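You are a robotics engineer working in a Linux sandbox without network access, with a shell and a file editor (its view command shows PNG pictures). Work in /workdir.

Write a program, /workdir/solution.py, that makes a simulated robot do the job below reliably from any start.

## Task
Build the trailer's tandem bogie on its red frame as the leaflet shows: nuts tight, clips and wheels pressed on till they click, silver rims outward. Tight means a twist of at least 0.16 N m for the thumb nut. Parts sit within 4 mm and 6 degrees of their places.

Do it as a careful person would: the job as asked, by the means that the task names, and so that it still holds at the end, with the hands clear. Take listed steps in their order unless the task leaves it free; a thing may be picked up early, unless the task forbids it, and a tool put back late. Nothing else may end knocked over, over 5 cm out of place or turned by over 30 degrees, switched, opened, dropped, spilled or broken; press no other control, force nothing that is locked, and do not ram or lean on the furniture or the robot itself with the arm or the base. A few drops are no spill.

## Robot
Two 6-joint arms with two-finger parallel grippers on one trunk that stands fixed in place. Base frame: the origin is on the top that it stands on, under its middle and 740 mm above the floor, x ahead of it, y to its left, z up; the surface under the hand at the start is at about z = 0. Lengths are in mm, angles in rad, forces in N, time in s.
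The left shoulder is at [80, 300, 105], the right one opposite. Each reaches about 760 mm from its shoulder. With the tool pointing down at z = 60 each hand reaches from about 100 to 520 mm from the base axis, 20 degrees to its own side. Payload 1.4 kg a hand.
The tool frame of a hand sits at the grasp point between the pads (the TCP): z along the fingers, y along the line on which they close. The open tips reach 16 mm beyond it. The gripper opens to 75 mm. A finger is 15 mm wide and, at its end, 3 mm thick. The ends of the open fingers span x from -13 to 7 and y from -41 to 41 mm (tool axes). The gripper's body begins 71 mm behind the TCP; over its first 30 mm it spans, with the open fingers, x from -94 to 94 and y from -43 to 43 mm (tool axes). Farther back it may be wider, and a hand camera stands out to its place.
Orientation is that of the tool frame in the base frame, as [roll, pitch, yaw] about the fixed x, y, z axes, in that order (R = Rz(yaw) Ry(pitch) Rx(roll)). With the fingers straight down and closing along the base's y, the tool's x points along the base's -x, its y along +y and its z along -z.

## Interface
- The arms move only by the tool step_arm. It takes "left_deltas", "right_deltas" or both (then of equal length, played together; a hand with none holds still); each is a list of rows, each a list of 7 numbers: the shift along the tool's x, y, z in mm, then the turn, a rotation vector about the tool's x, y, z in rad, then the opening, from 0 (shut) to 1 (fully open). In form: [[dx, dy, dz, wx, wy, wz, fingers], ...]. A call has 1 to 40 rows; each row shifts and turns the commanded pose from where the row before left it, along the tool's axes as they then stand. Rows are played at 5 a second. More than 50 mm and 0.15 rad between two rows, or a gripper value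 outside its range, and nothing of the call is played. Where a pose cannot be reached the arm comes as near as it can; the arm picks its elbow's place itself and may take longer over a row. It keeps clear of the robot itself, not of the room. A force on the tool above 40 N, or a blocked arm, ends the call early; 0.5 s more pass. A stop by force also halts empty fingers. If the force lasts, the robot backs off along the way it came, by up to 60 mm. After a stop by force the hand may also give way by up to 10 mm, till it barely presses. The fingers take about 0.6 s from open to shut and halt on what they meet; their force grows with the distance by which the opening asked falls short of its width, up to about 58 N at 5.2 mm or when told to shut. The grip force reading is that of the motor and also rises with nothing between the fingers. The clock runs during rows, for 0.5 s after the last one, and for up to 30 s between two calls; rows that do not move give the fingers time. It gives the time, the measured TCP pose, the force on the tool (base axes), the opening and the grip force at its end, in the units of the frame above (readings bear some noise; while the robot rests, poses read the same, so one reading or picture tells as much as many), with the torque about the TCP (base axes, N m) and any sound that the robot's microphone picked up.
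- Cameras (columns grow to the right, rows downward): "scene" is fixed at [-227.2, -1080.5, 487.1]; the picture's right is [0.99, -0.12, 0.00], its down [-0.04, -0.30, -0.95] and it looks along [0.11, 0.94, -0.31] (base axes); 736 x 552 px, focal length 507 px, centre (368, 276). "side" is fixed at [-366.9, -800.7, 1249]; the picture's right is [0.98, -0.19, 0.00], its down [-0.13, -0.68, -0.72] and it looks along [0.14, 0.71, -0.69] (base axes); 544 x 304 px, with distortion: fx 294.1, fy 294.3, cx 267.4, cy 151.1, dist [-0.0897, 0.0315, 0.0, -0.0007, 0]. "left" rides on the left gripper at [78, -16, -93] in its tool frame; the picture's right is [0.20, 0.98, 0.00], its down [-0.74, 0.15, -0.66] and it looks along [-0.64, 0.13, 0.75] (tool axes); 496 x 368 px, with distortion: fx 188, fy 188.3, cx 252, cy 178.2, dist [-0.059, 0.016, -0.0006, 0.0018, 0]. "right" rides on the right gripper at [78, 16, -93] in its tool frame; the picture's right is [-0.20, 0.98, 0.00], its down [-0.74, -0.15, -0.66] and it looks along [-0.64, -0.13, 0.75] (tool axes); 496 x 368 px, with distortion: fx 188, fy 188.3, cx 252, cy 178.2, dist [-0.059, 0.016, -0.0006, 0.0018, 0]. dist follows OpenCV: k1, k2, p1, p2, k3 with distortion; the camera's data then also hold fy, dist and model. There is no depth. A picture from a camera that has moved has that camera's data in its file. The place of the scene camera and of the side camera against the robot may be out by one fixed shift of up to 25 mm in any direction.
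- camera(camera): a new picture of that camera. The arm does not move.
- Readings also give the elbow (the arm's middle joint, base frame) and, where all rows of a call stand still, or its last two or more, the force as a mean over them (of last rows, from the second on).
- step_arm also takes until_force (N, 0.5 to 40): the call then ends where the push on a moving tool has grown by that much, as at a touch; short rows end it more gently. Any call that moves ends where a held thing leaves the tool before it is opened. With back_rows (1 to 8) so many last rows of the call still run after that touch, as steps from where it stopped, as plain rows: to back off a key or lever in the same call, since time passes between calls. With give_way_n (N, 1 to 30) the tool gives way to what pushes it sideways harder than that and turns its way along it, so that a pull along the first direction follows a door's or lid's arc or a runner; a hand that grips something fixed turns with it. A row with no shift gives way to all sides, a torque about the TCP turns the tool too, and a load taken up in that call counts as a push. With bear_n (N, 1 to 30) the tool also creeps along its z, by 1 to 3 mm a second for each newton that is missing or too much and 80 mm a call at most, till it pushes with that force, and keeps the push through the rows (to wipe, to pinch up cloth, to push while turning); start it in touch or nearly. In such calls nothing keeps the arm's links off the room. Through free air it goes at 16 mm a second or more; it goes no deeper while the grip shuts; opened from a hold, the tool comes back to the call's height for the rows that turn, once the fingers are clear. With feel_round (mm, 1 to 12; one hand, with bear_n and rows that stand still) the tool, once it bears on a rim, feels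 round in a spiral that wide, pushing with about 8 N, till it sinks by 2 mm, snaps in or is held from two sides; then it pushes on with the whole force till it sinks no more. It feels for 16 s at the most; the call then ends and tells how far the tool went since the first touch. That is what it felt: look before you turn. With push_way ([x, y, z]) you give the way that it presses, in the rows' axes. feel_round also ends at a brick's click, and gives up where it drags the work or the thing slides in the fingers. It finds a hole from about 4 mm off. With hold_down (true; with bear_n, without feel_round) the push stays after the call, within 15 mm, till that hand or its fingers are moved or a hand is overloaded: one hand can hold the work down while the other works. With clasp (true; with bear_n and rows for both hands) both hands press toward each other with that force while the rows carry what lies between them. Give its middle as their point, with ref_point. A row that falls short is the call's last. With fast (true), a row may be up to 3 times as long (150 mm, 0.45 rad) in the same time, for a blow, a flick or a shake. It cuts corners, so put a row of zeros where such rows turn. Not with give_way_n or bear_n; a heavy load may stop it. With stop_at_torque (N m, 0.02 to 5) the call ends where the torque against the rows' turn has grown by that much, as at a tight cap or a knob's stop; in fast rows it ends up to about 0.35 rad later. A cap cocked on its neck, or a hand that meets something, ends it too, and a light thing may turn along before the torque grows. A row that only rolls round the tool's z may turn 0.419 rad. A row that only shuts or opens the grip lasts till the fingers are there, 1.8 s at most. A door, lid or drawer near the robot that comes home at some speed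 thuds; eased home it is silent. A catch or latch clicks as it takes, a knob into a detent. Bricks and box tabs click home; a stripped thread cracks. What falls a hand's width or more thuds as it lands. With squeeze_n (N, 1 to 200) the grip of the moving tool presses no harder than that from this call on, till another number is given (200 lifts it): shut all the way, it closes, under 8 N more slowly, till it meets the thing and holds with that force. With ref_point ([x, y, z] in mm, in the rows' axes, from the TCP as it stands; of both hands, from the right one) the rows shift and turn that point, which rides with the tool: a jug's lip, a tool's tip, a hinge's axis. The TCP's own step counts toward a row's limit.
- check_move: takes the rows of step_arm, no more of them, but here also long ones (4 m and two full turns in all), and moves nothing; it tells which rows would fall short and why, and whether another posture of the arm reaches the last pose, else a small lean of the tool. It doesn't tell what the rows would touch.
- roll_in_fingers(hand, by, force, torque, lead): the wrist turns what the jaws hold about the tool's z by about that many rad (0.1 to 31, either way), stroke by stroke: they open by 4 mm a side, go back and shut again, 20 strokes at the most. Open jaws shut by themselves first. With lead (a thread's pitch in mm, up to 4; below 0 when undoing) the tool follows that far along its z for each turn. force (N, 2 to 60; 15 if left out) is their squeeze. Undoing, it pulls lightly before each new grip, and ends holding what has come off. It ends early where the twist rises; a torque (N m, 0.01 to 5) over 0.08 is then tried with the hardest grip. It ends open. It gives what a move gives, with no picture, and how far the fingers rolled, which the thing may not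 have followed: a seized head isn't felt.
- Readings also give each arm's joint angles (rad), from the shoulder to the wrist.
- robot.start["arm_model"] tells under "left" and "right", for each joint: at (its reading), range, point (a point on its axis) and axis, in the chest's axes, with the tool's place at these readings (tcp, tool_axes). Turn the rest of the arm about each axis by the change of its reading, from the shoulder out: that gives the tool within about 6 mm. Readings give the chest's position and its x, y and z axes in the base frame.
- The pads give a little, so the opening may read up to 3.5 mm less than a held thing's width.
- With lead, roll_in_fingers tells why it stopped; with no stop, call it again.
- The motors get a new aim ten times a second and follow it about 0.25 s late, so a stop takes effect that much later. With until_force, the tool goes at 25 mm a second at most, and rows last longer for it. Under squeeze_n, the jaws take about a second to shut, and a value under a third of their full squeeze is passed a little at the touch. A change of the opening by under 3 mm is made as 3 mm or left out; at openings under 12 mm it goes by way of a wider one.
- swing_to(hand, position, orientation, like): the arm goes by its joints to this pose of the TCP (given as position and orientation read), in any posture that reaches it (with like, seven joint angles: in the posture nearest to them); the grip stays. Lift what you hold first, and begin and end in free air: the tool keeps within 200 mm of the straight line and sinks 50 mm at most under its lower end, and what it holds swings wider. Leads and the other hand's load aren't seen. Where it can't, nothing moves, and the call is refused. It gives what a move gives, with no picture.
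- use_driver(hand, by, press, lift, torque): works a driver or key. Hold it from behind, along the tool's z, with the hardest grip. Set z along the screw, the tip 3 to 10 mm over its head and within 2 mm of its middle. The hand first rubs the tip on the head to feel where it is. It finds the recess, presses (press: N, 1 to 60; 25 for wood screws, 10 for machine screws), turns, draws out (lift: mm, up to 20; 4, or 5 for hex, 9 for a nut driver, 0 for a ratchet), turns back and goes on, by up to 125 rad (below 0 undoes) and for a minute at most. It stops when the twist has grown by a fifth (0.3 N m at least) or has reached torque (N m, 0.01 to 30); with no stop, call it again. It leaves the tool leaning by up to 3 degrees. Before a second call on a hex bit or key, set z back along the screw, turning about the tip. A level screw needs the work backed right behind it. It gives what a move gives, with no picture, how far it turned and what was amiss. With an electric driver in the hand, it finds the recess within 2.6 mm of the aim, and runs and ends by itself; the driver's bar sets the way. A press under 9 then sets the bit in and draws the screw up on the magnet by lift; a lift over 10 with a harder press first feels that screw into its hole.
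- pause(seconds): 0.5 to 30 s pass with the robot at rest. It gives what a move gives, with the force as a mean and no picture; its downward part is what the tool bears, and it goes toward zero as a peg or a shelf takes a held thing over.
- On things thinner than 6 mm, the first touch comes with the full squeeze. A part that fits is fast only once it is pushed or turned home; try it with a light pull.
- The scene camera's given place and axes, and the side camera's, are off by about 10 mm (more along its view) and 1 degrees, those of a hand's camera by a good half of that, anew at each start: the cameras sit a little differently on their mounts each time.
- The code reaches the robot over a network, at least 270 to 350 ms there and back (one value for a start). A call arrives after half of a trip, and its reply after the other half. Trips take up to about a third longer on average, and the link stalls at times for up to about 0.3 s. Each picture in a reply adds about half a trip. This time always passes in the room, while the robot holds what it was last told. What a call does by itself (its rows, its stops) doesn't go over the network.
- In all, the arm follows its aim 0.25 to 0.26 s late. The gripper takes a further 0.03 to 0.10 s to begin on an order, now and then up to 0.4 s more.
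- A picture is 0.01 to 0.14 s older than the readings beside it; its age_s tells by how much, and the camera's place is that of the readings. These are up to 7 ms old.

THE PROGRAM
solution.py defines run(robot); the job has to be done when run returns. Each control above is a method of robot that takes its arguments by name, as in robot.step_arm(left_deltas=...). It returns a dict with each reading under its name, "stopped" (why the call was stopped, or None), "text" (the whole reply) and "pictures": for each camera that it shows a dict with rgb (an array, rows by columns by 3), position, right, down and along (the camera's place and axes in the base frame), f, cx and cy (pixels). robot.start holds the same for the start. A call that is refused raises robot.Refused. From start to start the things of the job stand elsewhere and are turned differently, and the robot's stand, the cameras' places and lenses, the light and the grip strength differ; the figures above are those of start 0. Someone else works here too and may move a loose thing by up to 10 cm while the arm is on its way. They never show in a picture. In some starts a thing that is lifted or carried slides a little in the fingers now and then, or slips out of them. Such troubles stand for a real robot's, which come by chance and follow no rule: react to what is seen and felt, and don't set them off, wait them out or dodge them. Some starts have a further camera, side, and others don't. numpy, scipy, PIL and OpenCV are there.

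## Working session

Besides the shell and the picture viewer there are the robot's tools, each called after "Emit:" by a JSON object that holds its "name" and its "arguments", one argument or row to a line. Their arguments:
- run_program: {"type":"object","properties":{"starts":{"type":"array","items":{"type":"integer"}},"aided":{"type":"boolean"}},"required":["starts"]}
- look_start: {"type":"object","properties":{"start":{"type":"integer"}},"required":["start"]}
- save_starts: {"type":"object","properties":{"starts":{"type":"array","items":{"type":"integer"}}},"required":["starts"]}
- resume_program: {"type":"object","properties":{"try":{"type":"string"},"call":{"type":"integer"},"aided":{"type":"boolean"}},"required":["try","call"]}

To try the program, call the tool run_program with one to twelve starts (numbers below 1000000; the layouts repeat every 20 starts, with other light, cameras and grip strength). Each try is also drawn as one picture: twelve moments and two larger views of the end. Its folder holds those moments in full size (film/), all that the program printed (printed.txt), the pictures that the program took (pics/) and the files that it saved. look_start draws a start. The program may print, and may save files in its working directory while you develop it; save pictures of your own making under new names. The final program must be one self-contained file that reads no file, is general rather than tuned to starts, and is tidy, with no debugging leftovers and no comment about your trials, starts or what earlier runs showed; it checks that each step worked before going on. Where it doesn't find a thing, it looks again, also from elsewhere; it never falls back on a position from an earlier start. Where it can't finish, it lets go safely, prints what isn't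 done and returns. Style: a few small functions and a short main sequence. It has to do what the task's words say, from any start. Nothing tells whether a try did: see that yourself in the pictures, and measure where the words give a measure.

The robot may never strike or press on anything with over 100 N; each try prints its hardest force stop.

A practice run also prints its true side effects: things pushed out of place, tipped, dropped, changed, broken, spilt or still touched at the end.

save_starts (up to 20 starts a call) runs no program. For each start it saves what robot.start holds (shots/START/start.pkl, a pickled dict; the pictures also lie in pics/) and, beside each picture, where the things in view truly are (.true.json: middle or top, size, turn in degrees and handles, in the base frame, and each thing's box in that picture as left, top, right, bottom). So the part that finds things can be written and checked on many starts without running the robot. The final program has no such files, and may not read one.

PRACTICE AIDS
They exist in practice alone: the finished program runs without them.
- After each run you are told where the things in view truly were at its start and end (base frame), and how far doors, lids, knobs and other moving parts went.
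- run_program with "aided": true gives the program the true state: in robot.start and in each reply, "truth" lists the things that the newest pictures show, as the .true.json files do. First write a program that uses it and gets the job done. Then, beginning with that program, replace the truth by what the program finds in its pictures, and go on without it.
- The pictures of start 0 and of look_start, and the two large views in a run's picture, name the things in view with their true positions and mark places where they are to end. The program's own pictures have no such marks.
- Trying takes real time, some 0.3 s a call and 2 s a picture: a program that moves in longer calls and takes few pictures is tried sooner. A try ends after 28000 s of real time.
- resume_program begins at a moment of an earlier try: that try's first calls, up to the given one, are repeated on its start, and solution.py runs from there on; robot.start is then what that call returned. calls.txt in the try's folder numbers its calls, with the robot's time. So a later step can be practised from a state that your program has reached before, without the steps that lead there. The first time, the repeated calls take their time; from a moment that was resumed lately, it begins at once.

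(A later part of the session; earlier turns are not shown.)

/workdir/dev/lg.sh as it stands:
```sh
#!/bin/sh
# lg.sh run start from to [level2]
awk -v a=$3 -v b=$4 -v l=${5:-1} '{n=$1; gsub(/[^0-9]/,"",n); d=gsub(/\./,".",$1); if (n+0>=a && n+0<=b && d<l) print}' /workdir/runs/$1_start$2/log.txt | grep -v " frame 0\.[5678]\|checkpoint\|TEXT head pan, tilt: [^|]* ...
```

Emit:
{"name": "run_program", "arguments": {
  "starts": [1,3,4,6,7,10,13,16,18,19],
  "aided": true
}}

```text
start 1: the program ran to its end; ended at 2043 s after 1228 calls; force stops 0; side effects: none; picture: runs/040_start1/film.png
truly, at the start (base frame, mm): bogie frame middle [370.0, -70.0, 35.0], turned -90.0 degrees; leaf spring middle [473.0, 390.0, 15.0], turned 124.0 degrees; leaf spring middle [553.0, 197.0, 14.0], turned 96.0 degrees; clamp washer middle [620.0, 272.0, 4.0], turned 4.0 degrees; axle middle [395.0, -352.0, 23.0], turned -103.0 degrees; axle middle [445.0, -212.0, 16.0], turned 12.0 degrees; thumb nut middle [510.0, 277.0, 6.0], turned 27.0 degrees; thumb nut middle [400.0, 233.0, 6.0], turned -106.0 degrees; trailer wheel middle [307.0, 204.0, 50.0], turned -77.0 degrees; trailer wheel middle [301.0, -313.0, 50.0], turned -113.0 degrees; trailer wheel middle [319.0, 147.0, 50.0], turned -77.0 degrees; trailer wheel middle [279.0, -366.0, 50.0], turned -113.0 degrees; axle clip middle [277.0, 320.0, 7.0], turned 113.0 degrees; spring rest middle [439.0, 313.0, 12.0], turned -91.0 degrees; axle rest middle [418.0, -357.0, 13.0], turned -103.0 degrees; wheel cradle middle [290.0, -339.0, 11.0], turned -113.0 degrees
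truly, at the end (base frame, mm): bogie frame middle [370.0, -70.0, 35.0], turned -90.0 degrees; leaf spring middle [370.0, -36.0, 51.0], turned 90.0 degrees; clamp washer middle [371.0, -104.0, 56.0], turned -22.0 degrees; leaf spring middle [370.0, -104.0, 51.0], turned 90.0 degrees; clamp washer middle [369.0, -36.0, 56.0], turned 20.0 degrees; axle middle [317.0, -71.0, 57.0], turned 91.0 degrees; axle middle [422.0, -72.0, 57.0], turned 90.0 degrees; thumb nut middle [370.0, -36.0, 65.0], turned -48.0 degrees; thumb nut middle [370.0, -104.0, 65.0], turned -118.0 degrees; trailer wheel middle [317.0, 1.0, 57.0], turned -180.0 degrees; trailer wheel middle [422.0, -144.0, 57.0], turned 2.0 degrees; trailer wheel middle [421.0, 0.0, 57.0], turned -180.0 degrees; trailer wheel middle [318.0, -143.0, 57.0], turned 179.0 degrees; axle clip middle [318.0, -103.0, 60.0], turned -90.0 degrees; axle clip middle [422.0, -104.0, 60.0], turned -90.0 degrees; axle clip middle [318.0, -35.0, 60.0], turned 90.0 degrees
The bogie is built.
cpu 105 calls 1228 troubles 1

start 3: the program ran to its end; ended at 2175 s after 1257 calls; force stops 0; side effects: none; picture: runs/040_start3/film.png
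truly, at the start (base frame, mm): bogie frame middle [362.0, -78.0, 35.0], turned -87.0 degrees; leaf spring middle [528.0, 354.0, 11.0], turned 107.0 degrees; clamp washer middle [474.0, 18.0, 4.0], turned -28.0 degrees; leaf spring middle [392.0, 384.0, 11.0], turned 127.0 degrees; clamp washer middle [523.0, -15.0, 4.0], turned 42.0 degrees; axle middle [553.0, -423.0, 16.0], turned 46.0 degrees; axle middle [370.0, -215.0, 16.0], turned 3.0 degrees; thumb nut middle [178.0, 190.0, 6.0], turned -55.0 degrees; thumb nut middle [231.0, 183.0, 6.0], turned -34.0 degrees; trailer wheel middle [366.0, 183.0, 50.0], turned -95.0 degrees; trailer wheel middle [230.0, -287.0, 50.0], turned -79.0 degrees; trailer wheel middle [361.0, 125.0, 50.0], turned -95.0 degrees; trailer wheel middle [240.0, -344.0, 50.0], turned -79.0 degrees; axle clip middle [271.0, 30.0, 7.0], turned -120.0 degrees; axle clip middle [552.0, 213.0, 7.0], turned -22.0 degrees; axle clip middle [424.0, 18.0, 7.0], turned -177.0 degrees
truly, at the end (base frame, mm): bogie frame middle [362.0, -78.0, 35.0], turned -87.0 degrees; leaf spring middle [361.0, -44.0, 51.0], turned 93.0 degrees; clamp washer middle [361.0, -45.0, 56.0], turned 55.0 degrees; leaf spring middle [364.0, -112.0, 51.0], turned 93.0 degrees; clamp washer middle [364.0, -112.0, 56.0], turned -91.0 degrees; axle middle [310.0, -82.0, 57.0], turned -87.0 degrees; axle middle [414.0, -77.0, 57.0], turned -87.0 degrees; thumb nut middle [364.0, -112.0, 65.0], turned -103.0 degrees; thumb nut middle [360.0, -44.0, 65.0], turned -8.0 degrees; trailer wheel middle [411.0, -5.0, 57.0], turned 3.0 degrees; trailer wheel middle [314.0, -154.0, 57.0], turned -177.0 degrees; trailer wheel middle [307.0, -10.0, 57.0], turned -177.0 degrees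; trailer wheel middle [418.0, -149.0, 57.0], turned -177.0 degrees; axle clip middle [312.0, -114.0, 60.0], turned -87.0 degrees; axle clip middle [309.0, -46.0, 60.0], turned -86.0 degrees; axle clip middle [413.0, -41.0, 60.0], turned -87.0 degrees
The bogie is built.
cpu 119 calls 1257 troubles 0

start 4: the program ran to its end; ended at 3013 s after 1558 calls; force stops 0; side effects: none; picture: runs/040_start4/film.png
truly, at the start (base frame, mm): bogie frame middle [309.0, -134.0, 35.0], turned 117.0 degrees; leaf spring middle [483.0, 320.0, 11.0], turned -140.0 degrees; clamp washer middle [321.0, 66.0, 4.0], turned 52.0 degrees; leaf spring middle [537.0, 173.0, 11.0], turned -176.0 degrees; clamp washer middle [337.0, 452.0, 4.0], turned 106.0 degrees; axle middle [214.0, -403.0, 16.0], turned 147.0 degrees; axle middle [497.0, -299.0, 23.0], turned -90.0 degrees; thumb nut middle [310.0, 381.0, 6.0], turned 35.0 degrees; thumb nut middle [391.0, 99.0, 6.0], turned 164.0 degrees; trailer wheel middle [239.0, 214.0, 50.0], turned -91.0 degrees; trailer wheel middle [350.0, -277.0, 50.0], turned -91.0 degrees; trailer wheel middle [239.0, 156.0, 50.0], turned -91.0 degrees; trailer wheel middle [349.0, -335.0, 50.0], turned -91.0 degrees; axle clip middle [246.0, -2.0, 7.0], turned 97.0 degrees; axle clip middle [524.0, 3.0, 7.0], turned 153.0 degrees; axle clip middle [320.0, 316.0, 7.0], turned -53.0 degrees
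truly, at the end (base frame, mm): bogie frame middle [303.0, -114.0, 35.0], turned 116.0 degrees; leaf spring middle [288.0, -84.0, 51.0], turned 115.0 degrees; leaf spring middle [318.0, -145.0, 51.0], turned 116.0 degrees; axle middle [349.0, -91.0, 57.0], turned 116.0 degrees; axle middle [256.0, -136.0, 57.0], turned -64.0 degrees; thumb nut middle [288.0, -84.0, 65.0], turned -41.0 degrees; thumb nut middle [318.0, -145.0, 65.0], turned 155.0 degrees; trailer wheel middle [239.0, 214.0, 50.0], turned -91.0 degrees; trailer wheel middle [350.0, -277.0, 50.0], turned -91.0 degrees; trailer wheel middle [239.0, 156.0, 50.0], turned -91.0 degrees; trailer wheel middle [349.0, -335.0, 50.0], turned -91.0 degrees; axle clip middle [364.0, -122.0, 60.0], turned 116.0 degrees; axle clip middle [241.0, -106.0, 62.0], turned -66.0 degrees; axle clip middle [335.0, -61.0, 60.0], turned -64.0 degrees; axle clip middle [271.0, -168.0, 60.0], turned -64.0 degrees; yellow plug middle [100.0, 572.0, 6.0], turned -90.0 degrees
cpu 127 calls 1558 troubles 17

start 6: the program ran to its end; ended at 2220 s after 1231 calls; force stops 0; side effects: none; picture: runs/040_start6/film.png
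truly, at the start (base frame, mm): bogie frame middle [241.0, -81.0, 35.0], turned 119.0 degrees; leaf spring middle [639.0, 328.0, 15.0], turned 83.0 degrees; clamp washer middle [441.0, 5.0, 4.0], turned -55.0 degrees; leaf spring middle [463.0, 96.0, 20.0], turned -48.0 degrees; clamp washer middle [602.0, 224.0, 4.0], turned 79.0 degrees; axle middle [435.0, -324.0, 23.0], turned -101.0 degrees; axle middle [482.0, -333.0, 23.0], turned -101.0 degrees; thumb nut middle [403.0, 323.0, 6.0], turned 139.0 degrees; trailer wheel middle [280.0, 207.0, 50.0], turned -64.0 degrees; trailer wheel middle [264.0, -287.0, 50.0], turned -91.0 degrees; trailer wheel middle [305.0, 155.0, 50.0], turned -64.0 degrees; trailer wheel middle [263.0, -345.0, 50.0], turned -91.0 degrees; axle clip middle [348.0, 393.0, 7.0], turned -159.0 degrees; axle clip middle [396.0, 69.0, 7.0], turned 102.0 degrees; axle clip middle [370.0, -243.0, 7.0], turned -114.0 degrees; axle clip middle [495.0, -160.0, 7.0], turned -59.0 degrees
truly, at the end (base frame, mm): bogie frame middle [241.0, -81.0, 35.0], turned 119.0 degrees; leaf spring middle [257.0, -111.0, 51.0], turned -61.0 degrees; leaf spring middle [225.0, -52.0, 51.0], turned -61.0 degrees; axle middle [287.0, -58.0, 57.0], turned 119.0 degrees; axle middle [196.0, -108.0, 57.0], turned 119.0 degrees; thumb nut middle [225.0, -52.0, 65.0], turned -74.0 degrees; thumb nut middle [258.0, -111.0, 65.0], turned -88.0 degrees; trailer wheel middle [252.0, 5.0, 57.0], turned -151.0 degrees; trailer wheel middle [231.0, -172.0, 57.0], turned -152.0 degrees; trailer wheel middle [161.0, -45.0, 57.0], turned 29.0 degrees; trailer wheel middle [322.0, -121.0, 57.0], turned 35.0 degrees; axle clip middle [270.0, -26.0, 60.0], turned 118.0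 degrees; axle clip middle [303.0, -86.0, 60.0], turned 119.0 degrees; axle clip middle [179.0, -77.0, 60.0], turned 118.0 degrees; model fire extinguisher middle [290.0, -485.0, 22.0], turned -90.0 degrees; model toolbox middle [285.0, -538.0, 16.0], turned -90.0 degrees
The bogie is built.
cpu 118 calls 1231 troubles 4

start 7: the program ran to its end; ended at 2174 s after 1238 calls; force stops 0; side effects: none; picture: runs/040_start7/film.png
truly, at the start (base frame, mm): bogie frame middle [277.0, -17.0, 35.0], turned -93.0 degrees; leaf spring middle [377.0, 275.0, 26.0], turned 22.0 degrees; clamp washer middle [108.0, 116.0, 4.0], turned 87.0 degrees; leaf spring middle [376.0, 441.0, 11.0], turned -105.0 degrees; clamp washer middle [581.0, 263.0, 4.0], turned 19.0 degrees; axle middle [384.0, -119.0, 16.0], turned 179.0 degrees; axle middle [271.0, -308.0, 16.0], turned -146.0 degrees; thumb nut middle [462.0, 54.0, 6.0], turned -147.0 degrees; trailer wheel middle [262.0, 249.0, 50.0], turned -82.0 degrees; trailer wheel middle [163.0, -136.0, 50.0], turned -104.0 degrees; trailer wheel middle [270.0, 192.0, 50.0], turned -82.0 degrees; trailer wheel middle [149.0, -192.0, 50.0], turned -104.0 degrees; axle clip middle [530.0, 306.0, 7.0], turned -157.0 degrees; axle clip middle [485.0, 154.0, 7.0], turned 147.0 degrees; axle clip middle [454.0, 353.0, 7.0], turned -52.0 degrees; axle clip middle [280.0, -134.0, 7.0], turned -20.0 degrees
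truly, at the end (base frame, mm): bogie frame middle [291.0, -22.0, 35.0], turned -93.0 degrees; leaf spring middle [289.0, -56.0, 51.0], turned 87.0 degrees; leaf spring middle [293.0, 12.0, 51.0], turned -94.0 degrees; axle middle [238.0, -17.0, 57.0], turned -93.0 degrees; axle middle [342.0, -23.0, 57.0], turned -93.0 degrees; thumb nut middle [293.0, 12.0, 65.0], turned -16.0 degrees; thumb nut middle [289.0, -56.0, 65.0], turned 26.0 degrees; trailer wheel middle [346.0, 49.0, 57.0], turned 177.0 degrees; trailer wheel middle [338.0, -95.0, 57.0], turned -3.0 degrees; trailer wheel middle [242.0, 55.0, 57.0], turned -3.0 degrees; trailer wheel middle [234.0, -89.0, 57.0], turned -3.0 degrees; axle clip middle [344.0, 9.0, 60.0], turned 89.0 degrees; axle clip middle [241.0, 15.0, 60.0], turned -93.0 degrees; axle clip middle [340.0, -59.0, 60.0], turned -93.0 degrees; model toolbox middle [235.0, -488.0, 16.0], turned -90.0 degrees; model fire extinguisher middle [240.0, -435.0, 22.0], turned -90.0 degrees
The bogie is built.
cpu 116 calls 1238 troubles 1

start 10: the program ran to its end; ended at 2226 s after 1192 calls; force stops 5, the hardest at 42 N; side effects: none; picture: runs/040_start10/film.png
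truly, at the start (base frame, mm): bogie frame middle [370.0, -70.0, 35.0], turned -90.0 degrees; leaf spring middle [320.0, 358.0, 7.0], turned -69.0 degrees; clamp washer middle [484.0, -214.0, 4.0], turned 31.0 degrees; leaf spring middle [270.0, 255.0, 15.0], turned 90.0 degrees; clamp washer middle [365.0, 70.0, 4.0], turned 159.0 degrees; axle middle [450.0, -401.0, 16.0], turned -144.0 degrees; axle middle [620.0, -345.0, 16.0], turned -103.0 degrees; thumb nut middle [520.0, 279.0, 6.0], turned 114.0 degrees; trailer wheel middle [223.0, 143.0, 50.0], turned -73.0 degrees; trailer wheel middle [276.0, -256.0, 50.0], turned -65.0 degrees; trailer wheel middle [240.0, 88.0, 50.0], turned -73.0 degrees; trailer wheel middle [300.0, -309.0, 50.0], turned -65.0 degrees; axle clip middle [421.0, 330.0, 7.0], turned -165.0 degrees; spring rest middle [347.0, 279.0, 12.0], turned -98.0 degrees; axle rest middle [475.0, -295.0, 13.0], turned -90.0 degrees; wheel cradle middle [288.0, -283.0, 11.0], turned -65.0 degrees
truly, at the end (base frame, mm): bogie frame middle [370.0, -70.0, 35.0], turned -90.0 degrees; leaf spring middle [371.0, -36.0, 51.0], turned -90.0 degrees; clamp washer middle [370.0, -103.0, 56.0], turned 81.0 degrees; leaf spring middle [370.0, -104.0, 51.0], turned -91.0 degrees; axle middle [318.0, -70.0, 57.0], turned -90.0 degrees; axle middle [425.0, -5.0, 44.0], turned 86.0 degrees; thumb nut middle [370.0, -104.0, 65.0], turned -131.0 degrees; thumb nut middle [370.0, -36.0, 65.0], turned 28.0 degrees; trailer wheel middle [223.0, 143.0, 50.0], turned -61.0 degrees; trailer wheel middle [276.0, -256.0, 50.0], turned -65.0 degrees; trailer wheel middle [240.0, 88.0, 50.0], turned 16.0 degrees; trailer wheel middle [300.0, -309.0, 50.0], turned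 -65.0 degrees; axle clip middle [412.0, 21.0, 7.0], turned -116.0 degrees; axle clip middle [398.0, -1.0, 7.0], turned -101.0 degrees; axle clip middle [319.0, -36.0, 60.0], turned 89.0 degrees; axle clip middle [317.0, -101.0, 62.0], turned -91.0 degrees
cpu 141 calls 1192 troubles 17

start 13: the program ran to its end; ended at 3100 s after 1474 calls; force stops 1, the hardest at 41 N; side effects: none; picture: runs/040_start13/film.png
truly, at the start (base frame, mm): bogie frame middle [304.0, -75.0, 35.0], turned 94.0 degrees; leaf spring middle [435.0, 446.0, 11.0], turned 23.0 degrees; clamp washer middle [196.0, 283.0, 4.0], turned 12.0 degrees; leaf spring middle [354.0, 76.0, 11.0], turned -71.0 degrees; clamp washer middle [138.0, 197.0, 4.0], turned 15.0 degrees; axle middle [405.0, -271.0, 23.0], turned -56.0 degrees; axle middle [445.0, -245.0, 23.0], turned -56.0 degrees; thumb nut middle [507.0, 343.0, 6.0], turned -50.0 degrees; thumb nut middle [461.0, 66.0, 6.0], turned -42.0 degrees; trailer wheel middle [276.0, 271.0, 50.0], turned -86.0 degrees; trailer wheel middle [262.0, -275.0, 50.0], turned -73.0 degrees; trailer wheel middle [280.0, 213.0, 50.0], turned -86.0 degrees; trailer wheel middle [279.0, -330.0, 50.0], turned -73.0 degrees; axle clip middle [150.0, 63.0, 7.0], turned -80.0 degrees; axle clip middle [356.0, 284.0, 7.0], turned -9.0 degrees; axle clip middle [457.0, 338.0, 7.0], turned -159.0 degrees
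truly, at the end (base frame, mm): bogie frame middle [304.0, -75.0, 35.0], turned 94.0 degrees; leaf spring middle [302.0, -41.0, 51.0], turned 94.0 degrees; leaf spring middle [306.0, -109.0, 51.0], turned -87.0 degrees; axle middle [356.0, -71.0, 57.0], turned 93.0 degrees; axle middle [252.0, -77.0, 57.0], turned 94.0 degrees; thumb nut middle [302.0, -41.0, 65.0], turned 134.0 degrees; thumb nut middle [306.0, -109.0, 65.0], turned -172.0 degrees; trailer wheel middle [278.0, 271.0, 50.0], turned -177.0 degrees; trailer wheel middle [262.0, -275.0, 50.0], turned -73.0 degrees; trailer wheel middle [281.0, 213.0, 50.0], turned -174.0 degrees; trailer wheel middle [279.0, -330.0, 50.0], turned -73.0 degrees; axle clip middle [358.0, -106.0, 60.0], turned -86.0 degrees; axle clip middle [354.0, -37.0, 62.0], turned 94.0 degrees; axle clip middle [254.0, -111.0, 60.0], turned 93.0 degrees; axle clip middle [250.0, -44.0, 60.0], turned 93.0 degrees; blue plug middle [140.0, 622.0, 6.0], turned -90.0 degrees
cpu 147 calls 1474 troubles 17

start 16: the program ran to its end; ended at 2143 s after 1166 calls; force stops 1, the hardest at 40 N; side effects: none; picture: runs/040_start16/film.png
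truly, at the start (base frame, mm): bogie frame middle [370.0, -20.0, 35.0], turned -90.0 degrees; leaf spring middle [556.0, 319.0, 11.0], turned 92.0 degrees; leaf spring middle [453.0, 467.0, 11.0], turned -56.0 degrees; clamp washer middle [342.0, 85.0, 4.0], turned -118.0 degrees; axle middle [305.0, -319.0, 16.0], turned -171.0 degrees; axle middle [396.0, -131.0, 16.0], turned 21.0 degrees; thumb nut middle [505.0, 72.0, 6.0], turned -121.0 degrees; trailer wheel middle [370.0, 254.0, 50.0], turned -84.0 degrees; trailer wheel middle [271.0, -176.0, 50.0], turned -96.0 degrees; trailer wheel middle [375.0, 196.0, 50.0], turned -84.0 degrees; trailer wheel middle [265.0, -234.0, 50.0], turned -96.0 degrees; axle clip middle [427.0, 84.0, 7.0], turned -89.0 degrees; axle clip middle [663.0, 338.0, 7.0], turned 14.0 degrees; axle clip middle [341.0, 320.0, 7.0], turned -178.0 degrees; spring rest middle [430.0, 350.0, 12.0], turned -90.0 degrees; wheel cradle middle [372.0, 225.0, 11.0], turned -84.0 degrees
truly, at the end (base frame, mm): bogie frame middle [370.0, -20.0, 35.0], turned -90.0 degrees; leaf spring middle [370.0, -54.0, 51.0], turned 90.0 degrees; leaf spring middle [370.0, 14.0, 51.0], turned -91.0 degrees; clamp washer middle [369.0, -54.0, 56.0], turned -147.0 degrees; axle middle [422.0, -22.0, 57.0], turned -90.0 degrees; axle middle [318.0, -21.0, 57.0], turned 90.0 degrees; thumb nut middle [370.0, 14.0, 65.0], turned 67.0 degrees; thumb nut middle [370.0, -54.0, 65.0], turned -177.0 degrees; trailer wheel middle [421.0, 50.0, 57.0], turned 180.0 degrees; trailer wheel middle [317.0, -93.0, 57.0], turned 179.0 degrees; trailer wheel middle [318.0, 51.0, 57.0], turned 0.0 degrees; trailer wheel middle [422.0, -94.0, 57.0], turned 0.0 degrees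; axle clip middle [318.0, -53.0, 60.0], turned -90.0 degrees; axle clip middle [318.0, 15.0, 60.0], turned 90.0 degrees; axle clip middle [422.0, -54.0, 60.0], turned -91.0 degrees; axle clip middle [422.0, 14.0, 60.0], turned 89.0 degrees
The bogie is built.
cpu 127 calls 1166 troubles 4

start 18: the program ran to its end; ended at 3050 s after 1500 calls; force stops 1, the hardest at 40 N; side effects: none; picture: runs/040_start18/film.png
truly, at the start (base frame, mm): bogie frame middle [273.0, -113.0, 35.0], turned 106.0 degrees; leaf spring middle [228.0, 239.0, 11.0], turned 51.0 degrees; leaf spring middle [369.0, 342.0, 23.0], turned 158.0 degrees; axle middle [218.0, -471.0, 16.0], turned -168.0 degrees; axle middle [257.0, -238.0, 16.0], turned 174.0 degrees; thumb nut middle [351.0, 118.0, 6.0], turned 10.0 degrees; thumb nut middle [220.0, 21.0, 6.0], turned -58.0 degrees; trailer wheel middle [265.0, 144.0, 50.0], turned -90.0 degrees; trailer wheel middle [265.0, -326.0, 50.0], turned -90.0 degrees; trailer wheel middle [265.0, 86.0, 50.0], turned -90.0 degrees; trailer wheel middle [265.0, -384.0, 50.0], turned -90.0 degrees; axle clip middle [461.0, 291.0, 7.0], turned 13.0 degrees; axle clip middle [448.0, -116.0, 7.0], turned 156.0 degrees; axle clip middle [491.0, -168.0, 7.0], turned -35.0 degrees; axle clip middle [498.0, 191.0, 17.0], turned -140.0 degrees; spring rest middle [385.0, 288.0, 12.0], turned -82.0 degrees
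truly, at the end (base frame, mm): bogie frame middle [273.0, -113.0, 35.0], turned 106.0 degrees; leaf spring middle [283.0, -146.0, 51.0], turned -75.0 degrees; leaf spring middle [264.0, -80.0, 51.0], turned -74.0 degrees; axle middle [323.0, -98.0, 57.0], turned -74.0 degrees; axle middle [224.0, -128.0, 57.0], turned -74.0 degrees; thumb nut middle [264.0, -80.0, 65.0], turned 35.0 degrees; thumb nut middle [283.0, -146.0, 65.0], turned -112.0 degrees; trailer wheel middle [265.0, 144.0, 50.0], turned -91.0 degrees; trailer wheel middle [265.0, -326.0, 50.0], turned -90.0 degrees; trailer wheel middle [265.0, 86.0, 50.0], turned 125.0 degrees; trailer wheel middle [265.0, -384.0, 50.0], turned -90.0 degrees; axle clip middle [314.0, -66.0, 60.0], turned -74.0 degrees; axle clip middle [333.0, -129.0, 60.0], turned -75.0 degrees; axle clip middle [233.0, -159.0, 60.0], turned 106.0 degrees; axle clip middle [214.0, -95.0, 60.0], turned 106.0 degrees; blue plug middle [140.0, 522.0, 6.0], turned -90.0 degrees
cpu 135 calls 1500 troubles 17

start 19: the program ran to its end; ended at 2032 s after 1141 calls; force stops 0; side effects: none; picture: runs/040_start19/film.png
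truly, at the start (base frame, mm): bogie frame middle [370.0, -77.0, 35.0], turned -89.0 degrees; leaf spring middle [349.0, 424.0, 11.0], turned -25.0 degrees; clamp washer middle [472.0, 85.0, 14.0], turned -45.0 degrees; leaf spring middle [526.0, 244.0, 13.0], turned -66.0 degrees; clamp washer middle [225.0, 32.0, 4.0], turned -92.0 degrees; axle middle [354.0, -195.0, 16.0], turned 33.0 degrees; axle middle [133.0, -176.0, 16.0], turned 117.0 degrees; thumb nut middle [336.0, 48.0, 6.0], turned -164.0 degrees; trailer wheel middle [219.0, 184.0, 50.0], turned -122.0 degrees; trailer wheel middle [353.0, -289.0, 50.0], turned -107.0 degrees; trailer wheel middle [188.0, 135.0, 50.0], turned -122.0 degrees; trailer wheel middle [336.0, -344.0, 50.0], turned -107.0 degrees; axle clip middle [391.0, 90.0, 7.0], turned -89.0 degrees; axle clip middle [571.0, 140.0, 7.0], turned -106.0 degrees; axle clip middle [440.0, 35.0, 7.0], turned -28.0 degrees; axle clip middle [317.0, 148.0, 7.0], turned 25.0 degrees
truly, at the end (base frame, mm): bogie frame middle [370.0, -77.0, 35.0], turned -89.0 degrees; leaf spring middle [369.0, -43.0, 51.0], turned -89.0 degrees; clamp washer middle [369.0, -43.0, 56.0], turned -39.0 degrees; leaf spring middle [370.0, -111.0, 51.0], turned -89.0 degrees; clamp washer middle [371.0, -110.0, 56.0], turned 38.0 degrees; axle middle [317.0, -79.0, 57.0], turned 90.0 degrees; axle middle [421.0, -78.0, 57.0], turned -90.0 degrees; thumb nut middle [370.0, -111.0, 65.0], turned -179.0 degrees; thumb nut middle [369.0, -43.0, 65.0], turned -127.0 degrees; trailer wheel middle [317.0, -7.0, 57.0], turned -180.0 degrees; trailer wheel middle [318.0, -151.0, 57.0], turned 11.0 degrees; trailer wheel middle [421.0, -6.0, 57.0], turned -180.0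 degrees; trailer wheel middle [422.0, -150.0, 57.0], turned -180.0 degrees; axle clip middle [317.0, -43.0, 60.0], turned -89.0 degrees; axle clip middle [422.0, -110.0, 60.0], turned -89.0 degrees; axle clip middle [421.0, -42.0, 60.0], turned 91.0 degrees
The bogie is built.
cpu 114 calls 1141 troubles 2
```

```bash
cd /workdir/dev
for s in 1 4 6 7 10 13 16 18 19; do echo == $s; grep "TROUBLE" ../runs/040_start$s/log.txt | cut -c1-70 | tr '\n' ';'; echo; done
```

```text
== 1
[805] TROUBLE the clip isn't fast;
== 4
[819] TROUBLE the clip isn't fast;[825] TROUBLE the clip isn't where it was;[881] TROUBLE no clip is to be seen;[930] TROUBLE no clip is to be seen;[978] TROUBLE no clip is to be seen;[1026] TROUBLE no clip is to be seen;[1074] TROUBLE no clip is to be seen;[1122] TROUBLE no clip is to be seen;[1171] TROUBLE no clip is to be seen;[1219] TROUBLE no clip is to be seen;[1267] TROUBLE no clip is to be seen;[1315] TROUBLE no clip is to be seen;[1363] TROUBLE no clip is to be seen;[1412] TROUBLE no clip is to be seen;[1461] TROUBLE no clip is to be seen;[1509] TROUBLE no clip is to be seen;[1557] TROUBLE no clip is to be seen;
== 6
[109] TROUBLE the grip on the leaf spring is wrong;[149] TROUBLE the leaf spring has moved;[154] TROUBLE the leaf spring isn't where it was;[184] TROUBLE stopped in row 1 (right hand): the held thing left the t;
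== 7
[202] TROUBLE a pose is out of reach;
== 10
[98] TROUBLE the fingers met something;[747] TROUBLE the clip isn't fast;[802] TROUBLE the clip isn't where it was;[859] TROUBLE the clip isn't fast;[866] TROUBLE the clip isn't where it was;[942] TROUBLE the clip isn't fast;[948] TROUBLE the clip isn't where it was;[977] TROUBLE the grip on the clip is wrong;[989] TROUBLE the clip has moved;[1021] TROUBLE the fingers met something;[1041] TROUBLE the fingers met something;[1070] TROUBLE stopped in row 1 (right hand): the arm was blocked (han;[1095] TROUBLE stopped in row 1 (right hand): the force on the tool pa;[1119] TROUBLE stopped in row 1 (right hand): the force on the tool pa;[1143] TROUBLE stopped in row 1 (right hand): the arm was blocked (han;[1167] TROUBLE stopped in row 1 (right hand): the force on the tool pa;[1191] TROUBLE the fingers met something;
== 13
[142] TROUBLE the fingers met something;[166] TROUBLE the fingers met something;[262] TROUBLE stopped in row 1 (right hand): the force on the tool pas;[901] TROUBLE the clip isn't fast;[914] TROUBLE the clip isn't where it was;[923] TROUBLE no clip is to be seen;[973] TROUBLE no clip is to be seen;[1023] TROUBLE no clip is to be seen;[1073] TROUBLE no clip is to be seen;[1123] TROUBLE no clip is to be seen;[1173] TROUBLE no clip is to be seen;[1223] TROUBLE no clip is to be seen;[1273] TROUBLE no clip is to be seen;[1323] TROUBLE no clip is to be seen;[1373] TROUBLE no clip is to be seen;[1423] TROUBLE no clip is to be seen;[1473] TROUBLE no clip is to be seen;
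== 16
[724] TROUBLE stopped in row 37 (left hand): the force on the tool pas;[740] TROUBLE the clip has moved;[849] TROUBLE the clip isn't fast;[1027] TROUBLE the wheel has moved;
== 18
[769] TROUBLE the clip isn't fast;[775] TROUBLE the clip isn't where it was;[822] TROUBLE no clip is to be seen;[870] TROUBLE no clip is to be seen;[918] TROUBLE no clip is to be seen;[967] TROUBLE no clip is to be seen;[1016] TROUBLE no clip is to be seen;[1065] TROUBLE no clip is to be seen;[1113] TROUBLE no clip is to be seen;[1161] TROUBLE no clip is to be seen;[1209] TROUBLE no clip is to be seen;[1257] TROUBLE no clip is to be seen;[1306] TROUBLE no clip is to be seen;[1354] TROUBLE no clip is to be seen;[1403] TROUBLE no clip is to be seen;[1451] TROUBLE no clip is to be seen;[1499] TROUBLE no clip is to be seen;
== 19
[169] TROUBLE the grip on the washer is wrong;[1004] TROUBLE stopped in row 6 (left hand): the held thing left the t;
```

```bash
cd /workdir/dev; W=200 ./lg.sh 040 4 700 1100 | grep -v "route\|resync\|hover\|^\S* frame" | head -70
```

```text
[712] press 22 [0.5 0.2 3. ] [-3.9, -2.7, 1.8]
[713] press 28 [0.5 0.2 3.9] [-2.0, -0.8, 0.3]
[714] TEXT heard: snap
[714] pressed [0.3 0.2 2.6] snap
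[716] SEATED clip 0 (0.83, [-0.0, 0.0, 0.0]) (0.5, [-0.0, -1.0, 5.0])
[716] choose clip [[16.8, 3.0, 8.5], [12.2, 2.5, 5.8], [14.7, 10.0, 13.2]] stops 0 [0. 0. 0.] 0 2
[721] inspect clip left (314.6,316.6,6.2 yaw 126 z [0.0, -0.0, 1.0]) 0.81 [0.1 0.4 0.3]
[721] choose clip [[16.4, 2.7, 8.2], [12.5, 2.8, 6.1], [15.0, 10.3, 13.5]] stops 0 [0. 0. 0.] 0 2
[732] gripped 0.6 23.0 [-2.3 0. -0.2]
[741] load 0.64 [0.9 0.3 -1. ] [0. 3.2 -0. ] 23.0
[752] led in clip 2 0 1.2 [0.6 -0.4 0.6] [-2.7, 4.6, -1.2] (323.4,-59.0,74.4 yaw 115 z [0.09, -0.21, -0.97])
[754] cheapest left 1.1 (327.1,-65.5,90.3 yaw 120 z [0.11, -0.19, -0.97])
[769] press 22 [-0.5 -0.3 1.5] [-3.3, 4.5, 2.6]
[770] TEXT heard: snap
[770] pressed [-1. -0.3 1.5] snap
[772] SEATED clip 2 (0.84, [0.0, -0.0, 0.0]) (0.52, [-1.0, 0.0, 6.0])
[772] choose clip [[6.5, 2.5], [12.5, 9.9]] stops 0 [0. 0.] 0 3
[777] inspect clip right (516.2,-1.5,9.1 yaw -28 z [0.0, -0.0, 1.0]) 0.73 [-0.7 -1.3 2.9]
[777] choose clip [[5.9, 1.9], [12.2, 9.6]] stops 0 [0. 0.] 0 3
[785] gripped 0.1 23.0 [0. 0. -0.2]
[790] load 0.87 [1.3 -0. -0.5] [0. -3.7 -0. ] 23.0
[801] led in clip 3 0 1.9 [-0.4 1.1 1.9] [0.8, -1.6, 7.2] (234.5,-113.3,72.3 yaw 115 z [-0.18, 0.36, -0.92])
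[803] cheapest right 0.2 (230.3,-104.3,90.4 yaw -75 z [-0.06, 0.22, -0.97])
[814] press 22 [-1.2 1.6 2.5] [-2.8, -1.8, 11.9]
[815] press 28 [-1.3 2.3 3.6] [-0.9, -1.6, 2.7]
[816] press 33 [-1.4 2.5 3.8] [0.0, 1.2, 3.5]
[817] press 37 [-1.2 2.3 3.7] [-0.3, -1.9, 2.3]
[818] press 44 [-1.2 1.8 3.4] [-1.6, -2.4, 1.3]
[819] pressed [-0.9 1.6 3.5] 
[819] TROUBLE the clip isn't fast
[821] choose clip [[4.6, 2.1], [13.8, 11.7]] stops 0 [0. 0.] 0 3
[825] inspect clip right (232.0,-107.6,62.1 yaw 115 z [-0.0, 0.0, 1.0]) 0.82 [0.7 -0.1 0.8]
[825] TROUBLE the clip isn't where it was
[826] choose clip [[13.8, 11.7]] stops 0 [0. 0.] 0 3
[830] inspect clip right (253.0,81.0,3.5 yaw 123 z [-0.0, 0.0, 1.0]) 0.68 [-1.3 -0.8 -2.5]
[830] choose clip [[11.1, 12.4]] stops 0 [0. 0.] 0 1
[840] gripped 1.3 23.0 [0.2 0. 1.3]
[845] load 0.73 [0.9 -0.3 -1.8] [0.1 -0. -0. ] 23.0
[855] led in clip 1 0 -0.6 [0.5 0. -0.6] [-0.6, 0.0, 0.2] (258.7,-166.7,75.6 yaw -64 z [0.08, -0.18, -0.98])
[857] cheapest right 0.2 (261.5,-166.6,90.6 yaw -105 z [0.06, 0.22, -0.97])
[870] press 22 [0.3 0.2 2.3] [-2.2, -0.8, 12.0]
[871] TEXT heard: snap
[871] pressed [0.4 -0.5 2.6] snap
[873] SEATED clip 1 (0.82, [0.0, -0.0, -1.0]) (0.41, [0.0, -0.0, 5.0])
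[881] searched clip []
[881] TROUBLE no clip is to be seen
[930] searched clip []
[930] TROUBLE no clip is to be seen
[978] searched clip []
[978] TROUBLE no clip is to be seen
[1026] searched clip []
[1026] TROUBLE no clip is to be seen
[1074] searched clip []
[1074] TROUBLE no clip is to be seen
```

```bash
cd /workdir/dev; for a in "13 880 915" "18 750 776" "1 785 850" "16 825 890"; do set -- $a; echo == $1; W=170 ./lg.sh 040 $1 $2 $3 | grep -v "route\|resync\|hover\|^\S* frame\|choose"; done
```

```text
== 13
[880] led in clip 2 0 3.8 [-0.4 -0.2 0.1] [-0.3, 1.5, 0.1] (351.6,-52.5,76.3 yaw -89 z [-0.01, 0.27, -0.96])
[882] cheapest right 0.2 (351.4,-47.8,89.2 yaw -90 z [0.0, 0.22, -0.97])
[896] press 22 [0.2 0.1 3.6] [-1.6, -2.9, 7.9]
[897] press 28 [0.1 0.1 5. ] [-1.6, -1.3, 1.6]
[898] press 33 [0.1 0. 5.1] [-1.8, 0.1, 1.8]
[899] press 37 [0.1 -0.1 4.9] [-2.0, -0.6, 1.3]
[900] press 44 [-0.4 1. 5.4] [1.2, 2.0, 2.4]
[901] pressed [-0.8 1.3 5. ] 
[901] TROUBLE the clip isn't fast
[908] inspect clip left (350.3,-49.6,61.9 yaw 91 z [-0.0, -0.0, 1.0]) 0.83 [-1.3 2. 1.9]
[914] inspect clip right (351.7,-51.5,61.1 yaw 92 z [-0.0, 0.0, 1.0]) 0.74 [1.3 -1.9 -0.7]
[914] TROUBLE the clip isn't where it was
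== 18
[763] press 22 [-0.4 -0.3 1.7] [-3.2, -1.1, 4.8]
[764] press 28 [-0.4 -0.6 2.2] [-1.0, -1.1, 1.9]
[765] press 33 [-0.4 -0.6 2.3] [-2.5, -1.9, -0.7]
[766] press 37 [-0.4 -0.6 2.3] [-1.0, -0.3, 2.1]
[767] press 44 [-0.4 -0.6 2.2] [-1.1, 1.0, 3.1]
[768] TEXT stopped in row 10 (right hand): the force on the tool passed its limit at 40 N (the readings are from after the stop)
[769] pressed [-0.8 -0.4 2.6] 
[769] TROUBLE the clip isn't fast
[775] inspect clip right (326.0,-122.3,60.2 yaw 106 z [-0.0, 0.0, 1.0]) 0.76 [-0.2 0.6 0.2]
[775] TROUBLE the clip isn't where it was
== 1
[798] press 22 [-0.1 -0.3 2.1] [3.0, 1.1, 5.1]
[799] press 28 [0. -0.2 2.3] [-4.6, -2.0, -2.0]
[800] press 33 [-0.3 -0.2 2.3] [-4.6, -3.9, -2.3]
[801] press 37 [-0.2 -0.1 2.3] [-2.5, -1.4, 0.7]
[802] TEXT stopped in row 10 (right hand): the arm was blocked (hand on something outside)
[803] press 44 [-0.3 -0.4 2.6] [0.5, 1.1, 2.1]
[804] TEXT stopped in row 8 (right hand): the arm was blocked (hand on something outside)
[805] pressed [-0.7 -0. 2.4] 
[805] TROUBLE the clip isn't fast
[812] inspect clip right (343.2,35.1,7.1 yaw 84 z [0.0, 0.0, 1.0]) 0.72 [0. -0.6 0.9]
[819] gripped -0.8 23.0 [0.3 0. -0.8]
[823] load 0.65 [0.1 0. 0.5] [-0. -2. -0.] 23.0
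[835] led in clip 0 0 0.8 [-0.3 0.2 0.8] [-5.0, -1.9, -0.2] (434.0,-101.5,72.9 yaw -89 z [0.0, 0.14, -0.99])
[837] cheapest right 0.9 (435.6,-98.5,89.2 yaw -120 z [0.11, 0.19, -0.97])
== 16
[828] led in clip 0 0 2.3 [-0.2 0.2 2.3] [1.2, -0.5, 4.5] (421.1,-55.2,73.7 yaw 89 z [-0.01, -0.58, -0.82])
[830] cheapest right 1.3 (423.7,-60.3,89.2 yaw -135 z [0.16, 0.16, -0.97])
[843] press 22 [0.4 -1. 0.7] [-3.6, -1.9, -1.5]
[844] press 28 [-0. 0.3 1.1] [-3.1, -1.6, -1.0]
[845] press 33 [-0.6 0.9 1.1] [-4.8, -2.9, -2.5]
[846] press 37 [-0.6 1.5 1.5] [5.1, 3.0, 2.9]
[847] press 44 [-0.5 1.6 1.1] [-0.7, -1.5, 1.4]
[848] TEXT stopped in row 9 (right hand): the arm was blocked (hand on something outside)
[849] pressed [-1.2 1.1 1.1] 
[849] TROUBLE the clip isn't fast
[855] inspect clip right (424.5,-53.3,60.5 yaw 89 z [-0.0, 0.0, 1.0]) 0.8 [2.4 9.7 0.5]
[864] gripped 0.3 23.2 [0.5 0. 0.2]
[869] load 0.6 [1. -0.2 -2.4] [0. -0.6 0. ] 23.2
[883] led in clip 0 0 0.5 [0.1 0.2 0.5] [2.7, -0.3, 4.4] (422.6,-66.1,72.9 yaw -91 z [0.01, 0.33, -0.94])
[885] cheapest right 0.5 (424.5,-60.9,89.2 yaw -120 z [0.11, 0.19, -0.97])
```

```bash
cd /workdir/dev; W=190 ./lg.sh 040 10 720 1075 | grep -v "route\|resync\|^\S* frame\|choose\|press [234]"
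```

```text
[723] led in clip 0 0 1.7 [-0.7 0. 1.7] [1.6, -0.2, 3.6] (413.5,-113.3,74.8 yaw -91 z [0.0, 0.14, -0.99])
[725] cheapest right 0.2 (415.2,-109.4,89.2 yaw -120 z [0.11, 0.19, -0.97])
[746] TEXT stopped in row 8 (right hand): the force on the tool passed its limit at 40 N (the readings are from after the stop)
[747] pressed [0.2 1.3 1.4] 
[747] TROUBLE the clip isn't fast
[754] inspect clip left (422.7,325.3,8.4 yaw -167 z [0.0, -0.0, 1.0]) 0.82 [-1. 1.8 0.5]
[756] hover clip 0.79 [0.1 -0.7 -0.2] [0.1 0.1 0.6] (421.6,325.1,21.4 yaw -167 z [0.17, 0.04, -0.98])
[762] gripped -1.3 23.2 [-0.1 0. -0.8]
[771] load 0.77 [0.9 -0. -1.2] [-0. -2.9 0. ] 23.2
[781] led in clip 3 0 0.0 [0.3 -0.2 0. ] [0.3, -1.2, 3.0] (311.3,-40.8,72.9 yaw 89 z [-0.0, -0.12, -0.99])
[783] cheapest left 0.2 (312.9,-43.8,89.2 yaw 120 z [0.11, -0.19, -0.97])
[795] TEXT heard: snap
[795] pressed [0.2 -0.2 1.6] snap
[797] SEATED clip 3 (0.86, [0.0, -0.0, -0.0]) (0.5, [-0.0, 1.0, 6.0])
[802] inspect clip right (413.1,-110.9,59.9 yaw 89 z [0.0, 0.0, 1.0]) 0.83 [-1.1 1.3 -0.1]
[802] TROUBLE the clip isn't where it was
[808] inspect clip left (535.7,192.9,8.4 yaw 51 z [-0.0, 0.0, 1.0]) 0.84 [-1.4 0.7 1. ]
[811] hover clip 0.69 [0.1 1. -0.1] [-0. 0.2 0.3] (533.7,190.4,21.0 yaw -129 z [0.21, 0.27, -0.94])
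[817] gripped -0.8 23.2 [0.3 0. 0.9]
[822] load 0.68 [1.7 0.1 -2.7] [-0. -3.3 -0.1] 23.2
[834] led in clip 2 0 2.8 [0.4 0.1 1.8] [-0.2, 1.1, 2.1] (414.3,-41.7,72.6 yaw 89 z [-0.01, -0.29, -0.96])
[836] cheapest right 2.1 (414.6,-39.8,89.2 yaw -90 z [0.0, 0.22, -0.97])
[859] pressed [-8. 35.3 -37.8] 
[859] TROUBLE the clip isn't fast
[866] inspect clip right (415.4,-36.4,64.2 yaw 83 z [-0.0, 0.0, 1.0]) 0.69 [0.4 6.8 4.2]
[866] TROUBLE the clip isn't where it was
[876] searched clip [('(417.9,19.8,28.7 yaw -93 z [0.02, 0.48, 0.88])', np.float64(0.61))]
[881] inspect clip right (417.7,20.3,30.1 yaw -91 z [0.12, 0.23, 0.96]) 0.65 [-0.2 0.5 1.4]
[891] gripped -3.6 23.6 [0.6 0. 0.5]
[897] load 0.75 [-3.1 0.1 -4.6] [-0. 2.8 0.2] 23.2
[903] load 0.69 [0.8 0. 0.4] [-0. 4.6 0.1] 23.2
[919] led in clip 2 0 1.9 [-1. 0.1 1.9] [2.4, -0.8, 6.9] (415.1,-50.8,67.9 yaw -91 z [0.03, 0.61, -0.79])
[921] cheapest right 1.1 (415.4,-41.6,89.2 yaw -90 z [0.0, 0.22, -0.97])
[937] TEXT stopped in row 6 (right hand): the force on the tool passed its limit at 40 N (the readings are from after the stop)
[941] TEXT stopped in row 9 (right hand): the arm was blocked (hand on something outside)
[942] pressed [0.6 -0.4 -4.1] 
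[942] TROUBLE the clip isn't fast
[948] inspect clip right (411.7,-45.0,7.5 yaw -79 z [0.0, -0.0, 1.0]) 0.1 [-4. -0.7 -52.5]
[948] TROUBLE the clip isn't where it was
[960] searched clip [('(411.7,17.1,27.3 yaw -164 z [-0.34, 0.02, 0.94])', np.float64(0.43))]
[964] inspect clip right (414.6,22.7,25.8 yaw 89 z [-0.0, 0.0, 1.0]) 0.66 [2.9 5.5 -1.5]
[972] hover clip 0.5 [-1.1 0.3 -0. ] [0. -0. -0.1] (414.6,21.6,38.8 yaw -91 z [0.0, 0.17, -0.98])
[976] gripped -0.1 30.4 [-0.6 0. -0. ]
[977] TROUBLE the grip on the clip is wrong
[985] inspect clip left (412.8,20.8,28.4 yaw 88 z [-0.19, 0.45, 0.87]) 0.56 [-0.7 -2.2 2.6]
[989] hover clip 0.29 [-0.6 0. 0.1] [0. -0. 0.] (410.5,29.3,38.0 yaw 82 z [0.17, -0.73, -0.66])
[989] TROUBLE the clip has moved
[998] inspect clip right (410.7,21.4,22.0 yaw 90 z [0.82, 0.07, 0.57]) 0.52 [-2.1 0.6 -6.5]
[998] slanted 6.0 Grip(width=np.float64(29.0), mounts=False, slant=np.float64(-0.7853981633974483))
[1005] inspect clip left (414.6,18.4,23.0 yaw 92 z [0.99, -0.03, -0.15]) 0.43 [3.9 -3. 1.1]
[1005] slanted 10.7 Grip(width=np.float64(29.0), mounts=False, slant=np.float64(-0.7853981633974483))
[1011] hover clip 0.37 [0.1 0.3 0. ] [-0. -0. 0.4] (408.4,22.0,31.8 yaw -77 z [0.58, -0.23, -0.78])
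[1021] TROUBLE the fingers met something
[1023] slanted 12.4 Grip(width=np.float64(29.0), mounts=False, slant=np.float64(-0.7853981633974483))
[1028] inspect clip right (405.7,14.5,9.1 yaw -118 z [-0.0, -0.0, -1.0]) 0.61 [-9. -4.1 -13.9]
[1036] hover clip 0.6 [0.1 -0.1 -0. ] [0. -0. 0.3] (399.6,17.7,18.0 yaw -28 z [0.44, -0.23, -0.87])
[1041] TROUBLE the fingers met something
[1048] inspect clip right (405.8,14.8,10.5 yaw 63 z [-0.0, -0.0, -1.0]) 0.69 [0. 0.3 1.4]
[1051] hover clip 0.26 [-0.1 -0.3 -0. ] [-0. -0. 0.7] (403.1,16.2,21.1 yaw -27 z [0.15, -0.08, -0.98])
[1069] TEXT stopped in row 1 (right hand): the arm was blocked (hand on something outside)
[1070] TROUBLE stopped in row 1 (right hand): the arm was blocked (hand on something outside)
[1072] slanted 7.8 Grip(width=np.float64(19.0), mounts=False, slant=np.float64(0.2617993877991494))
```

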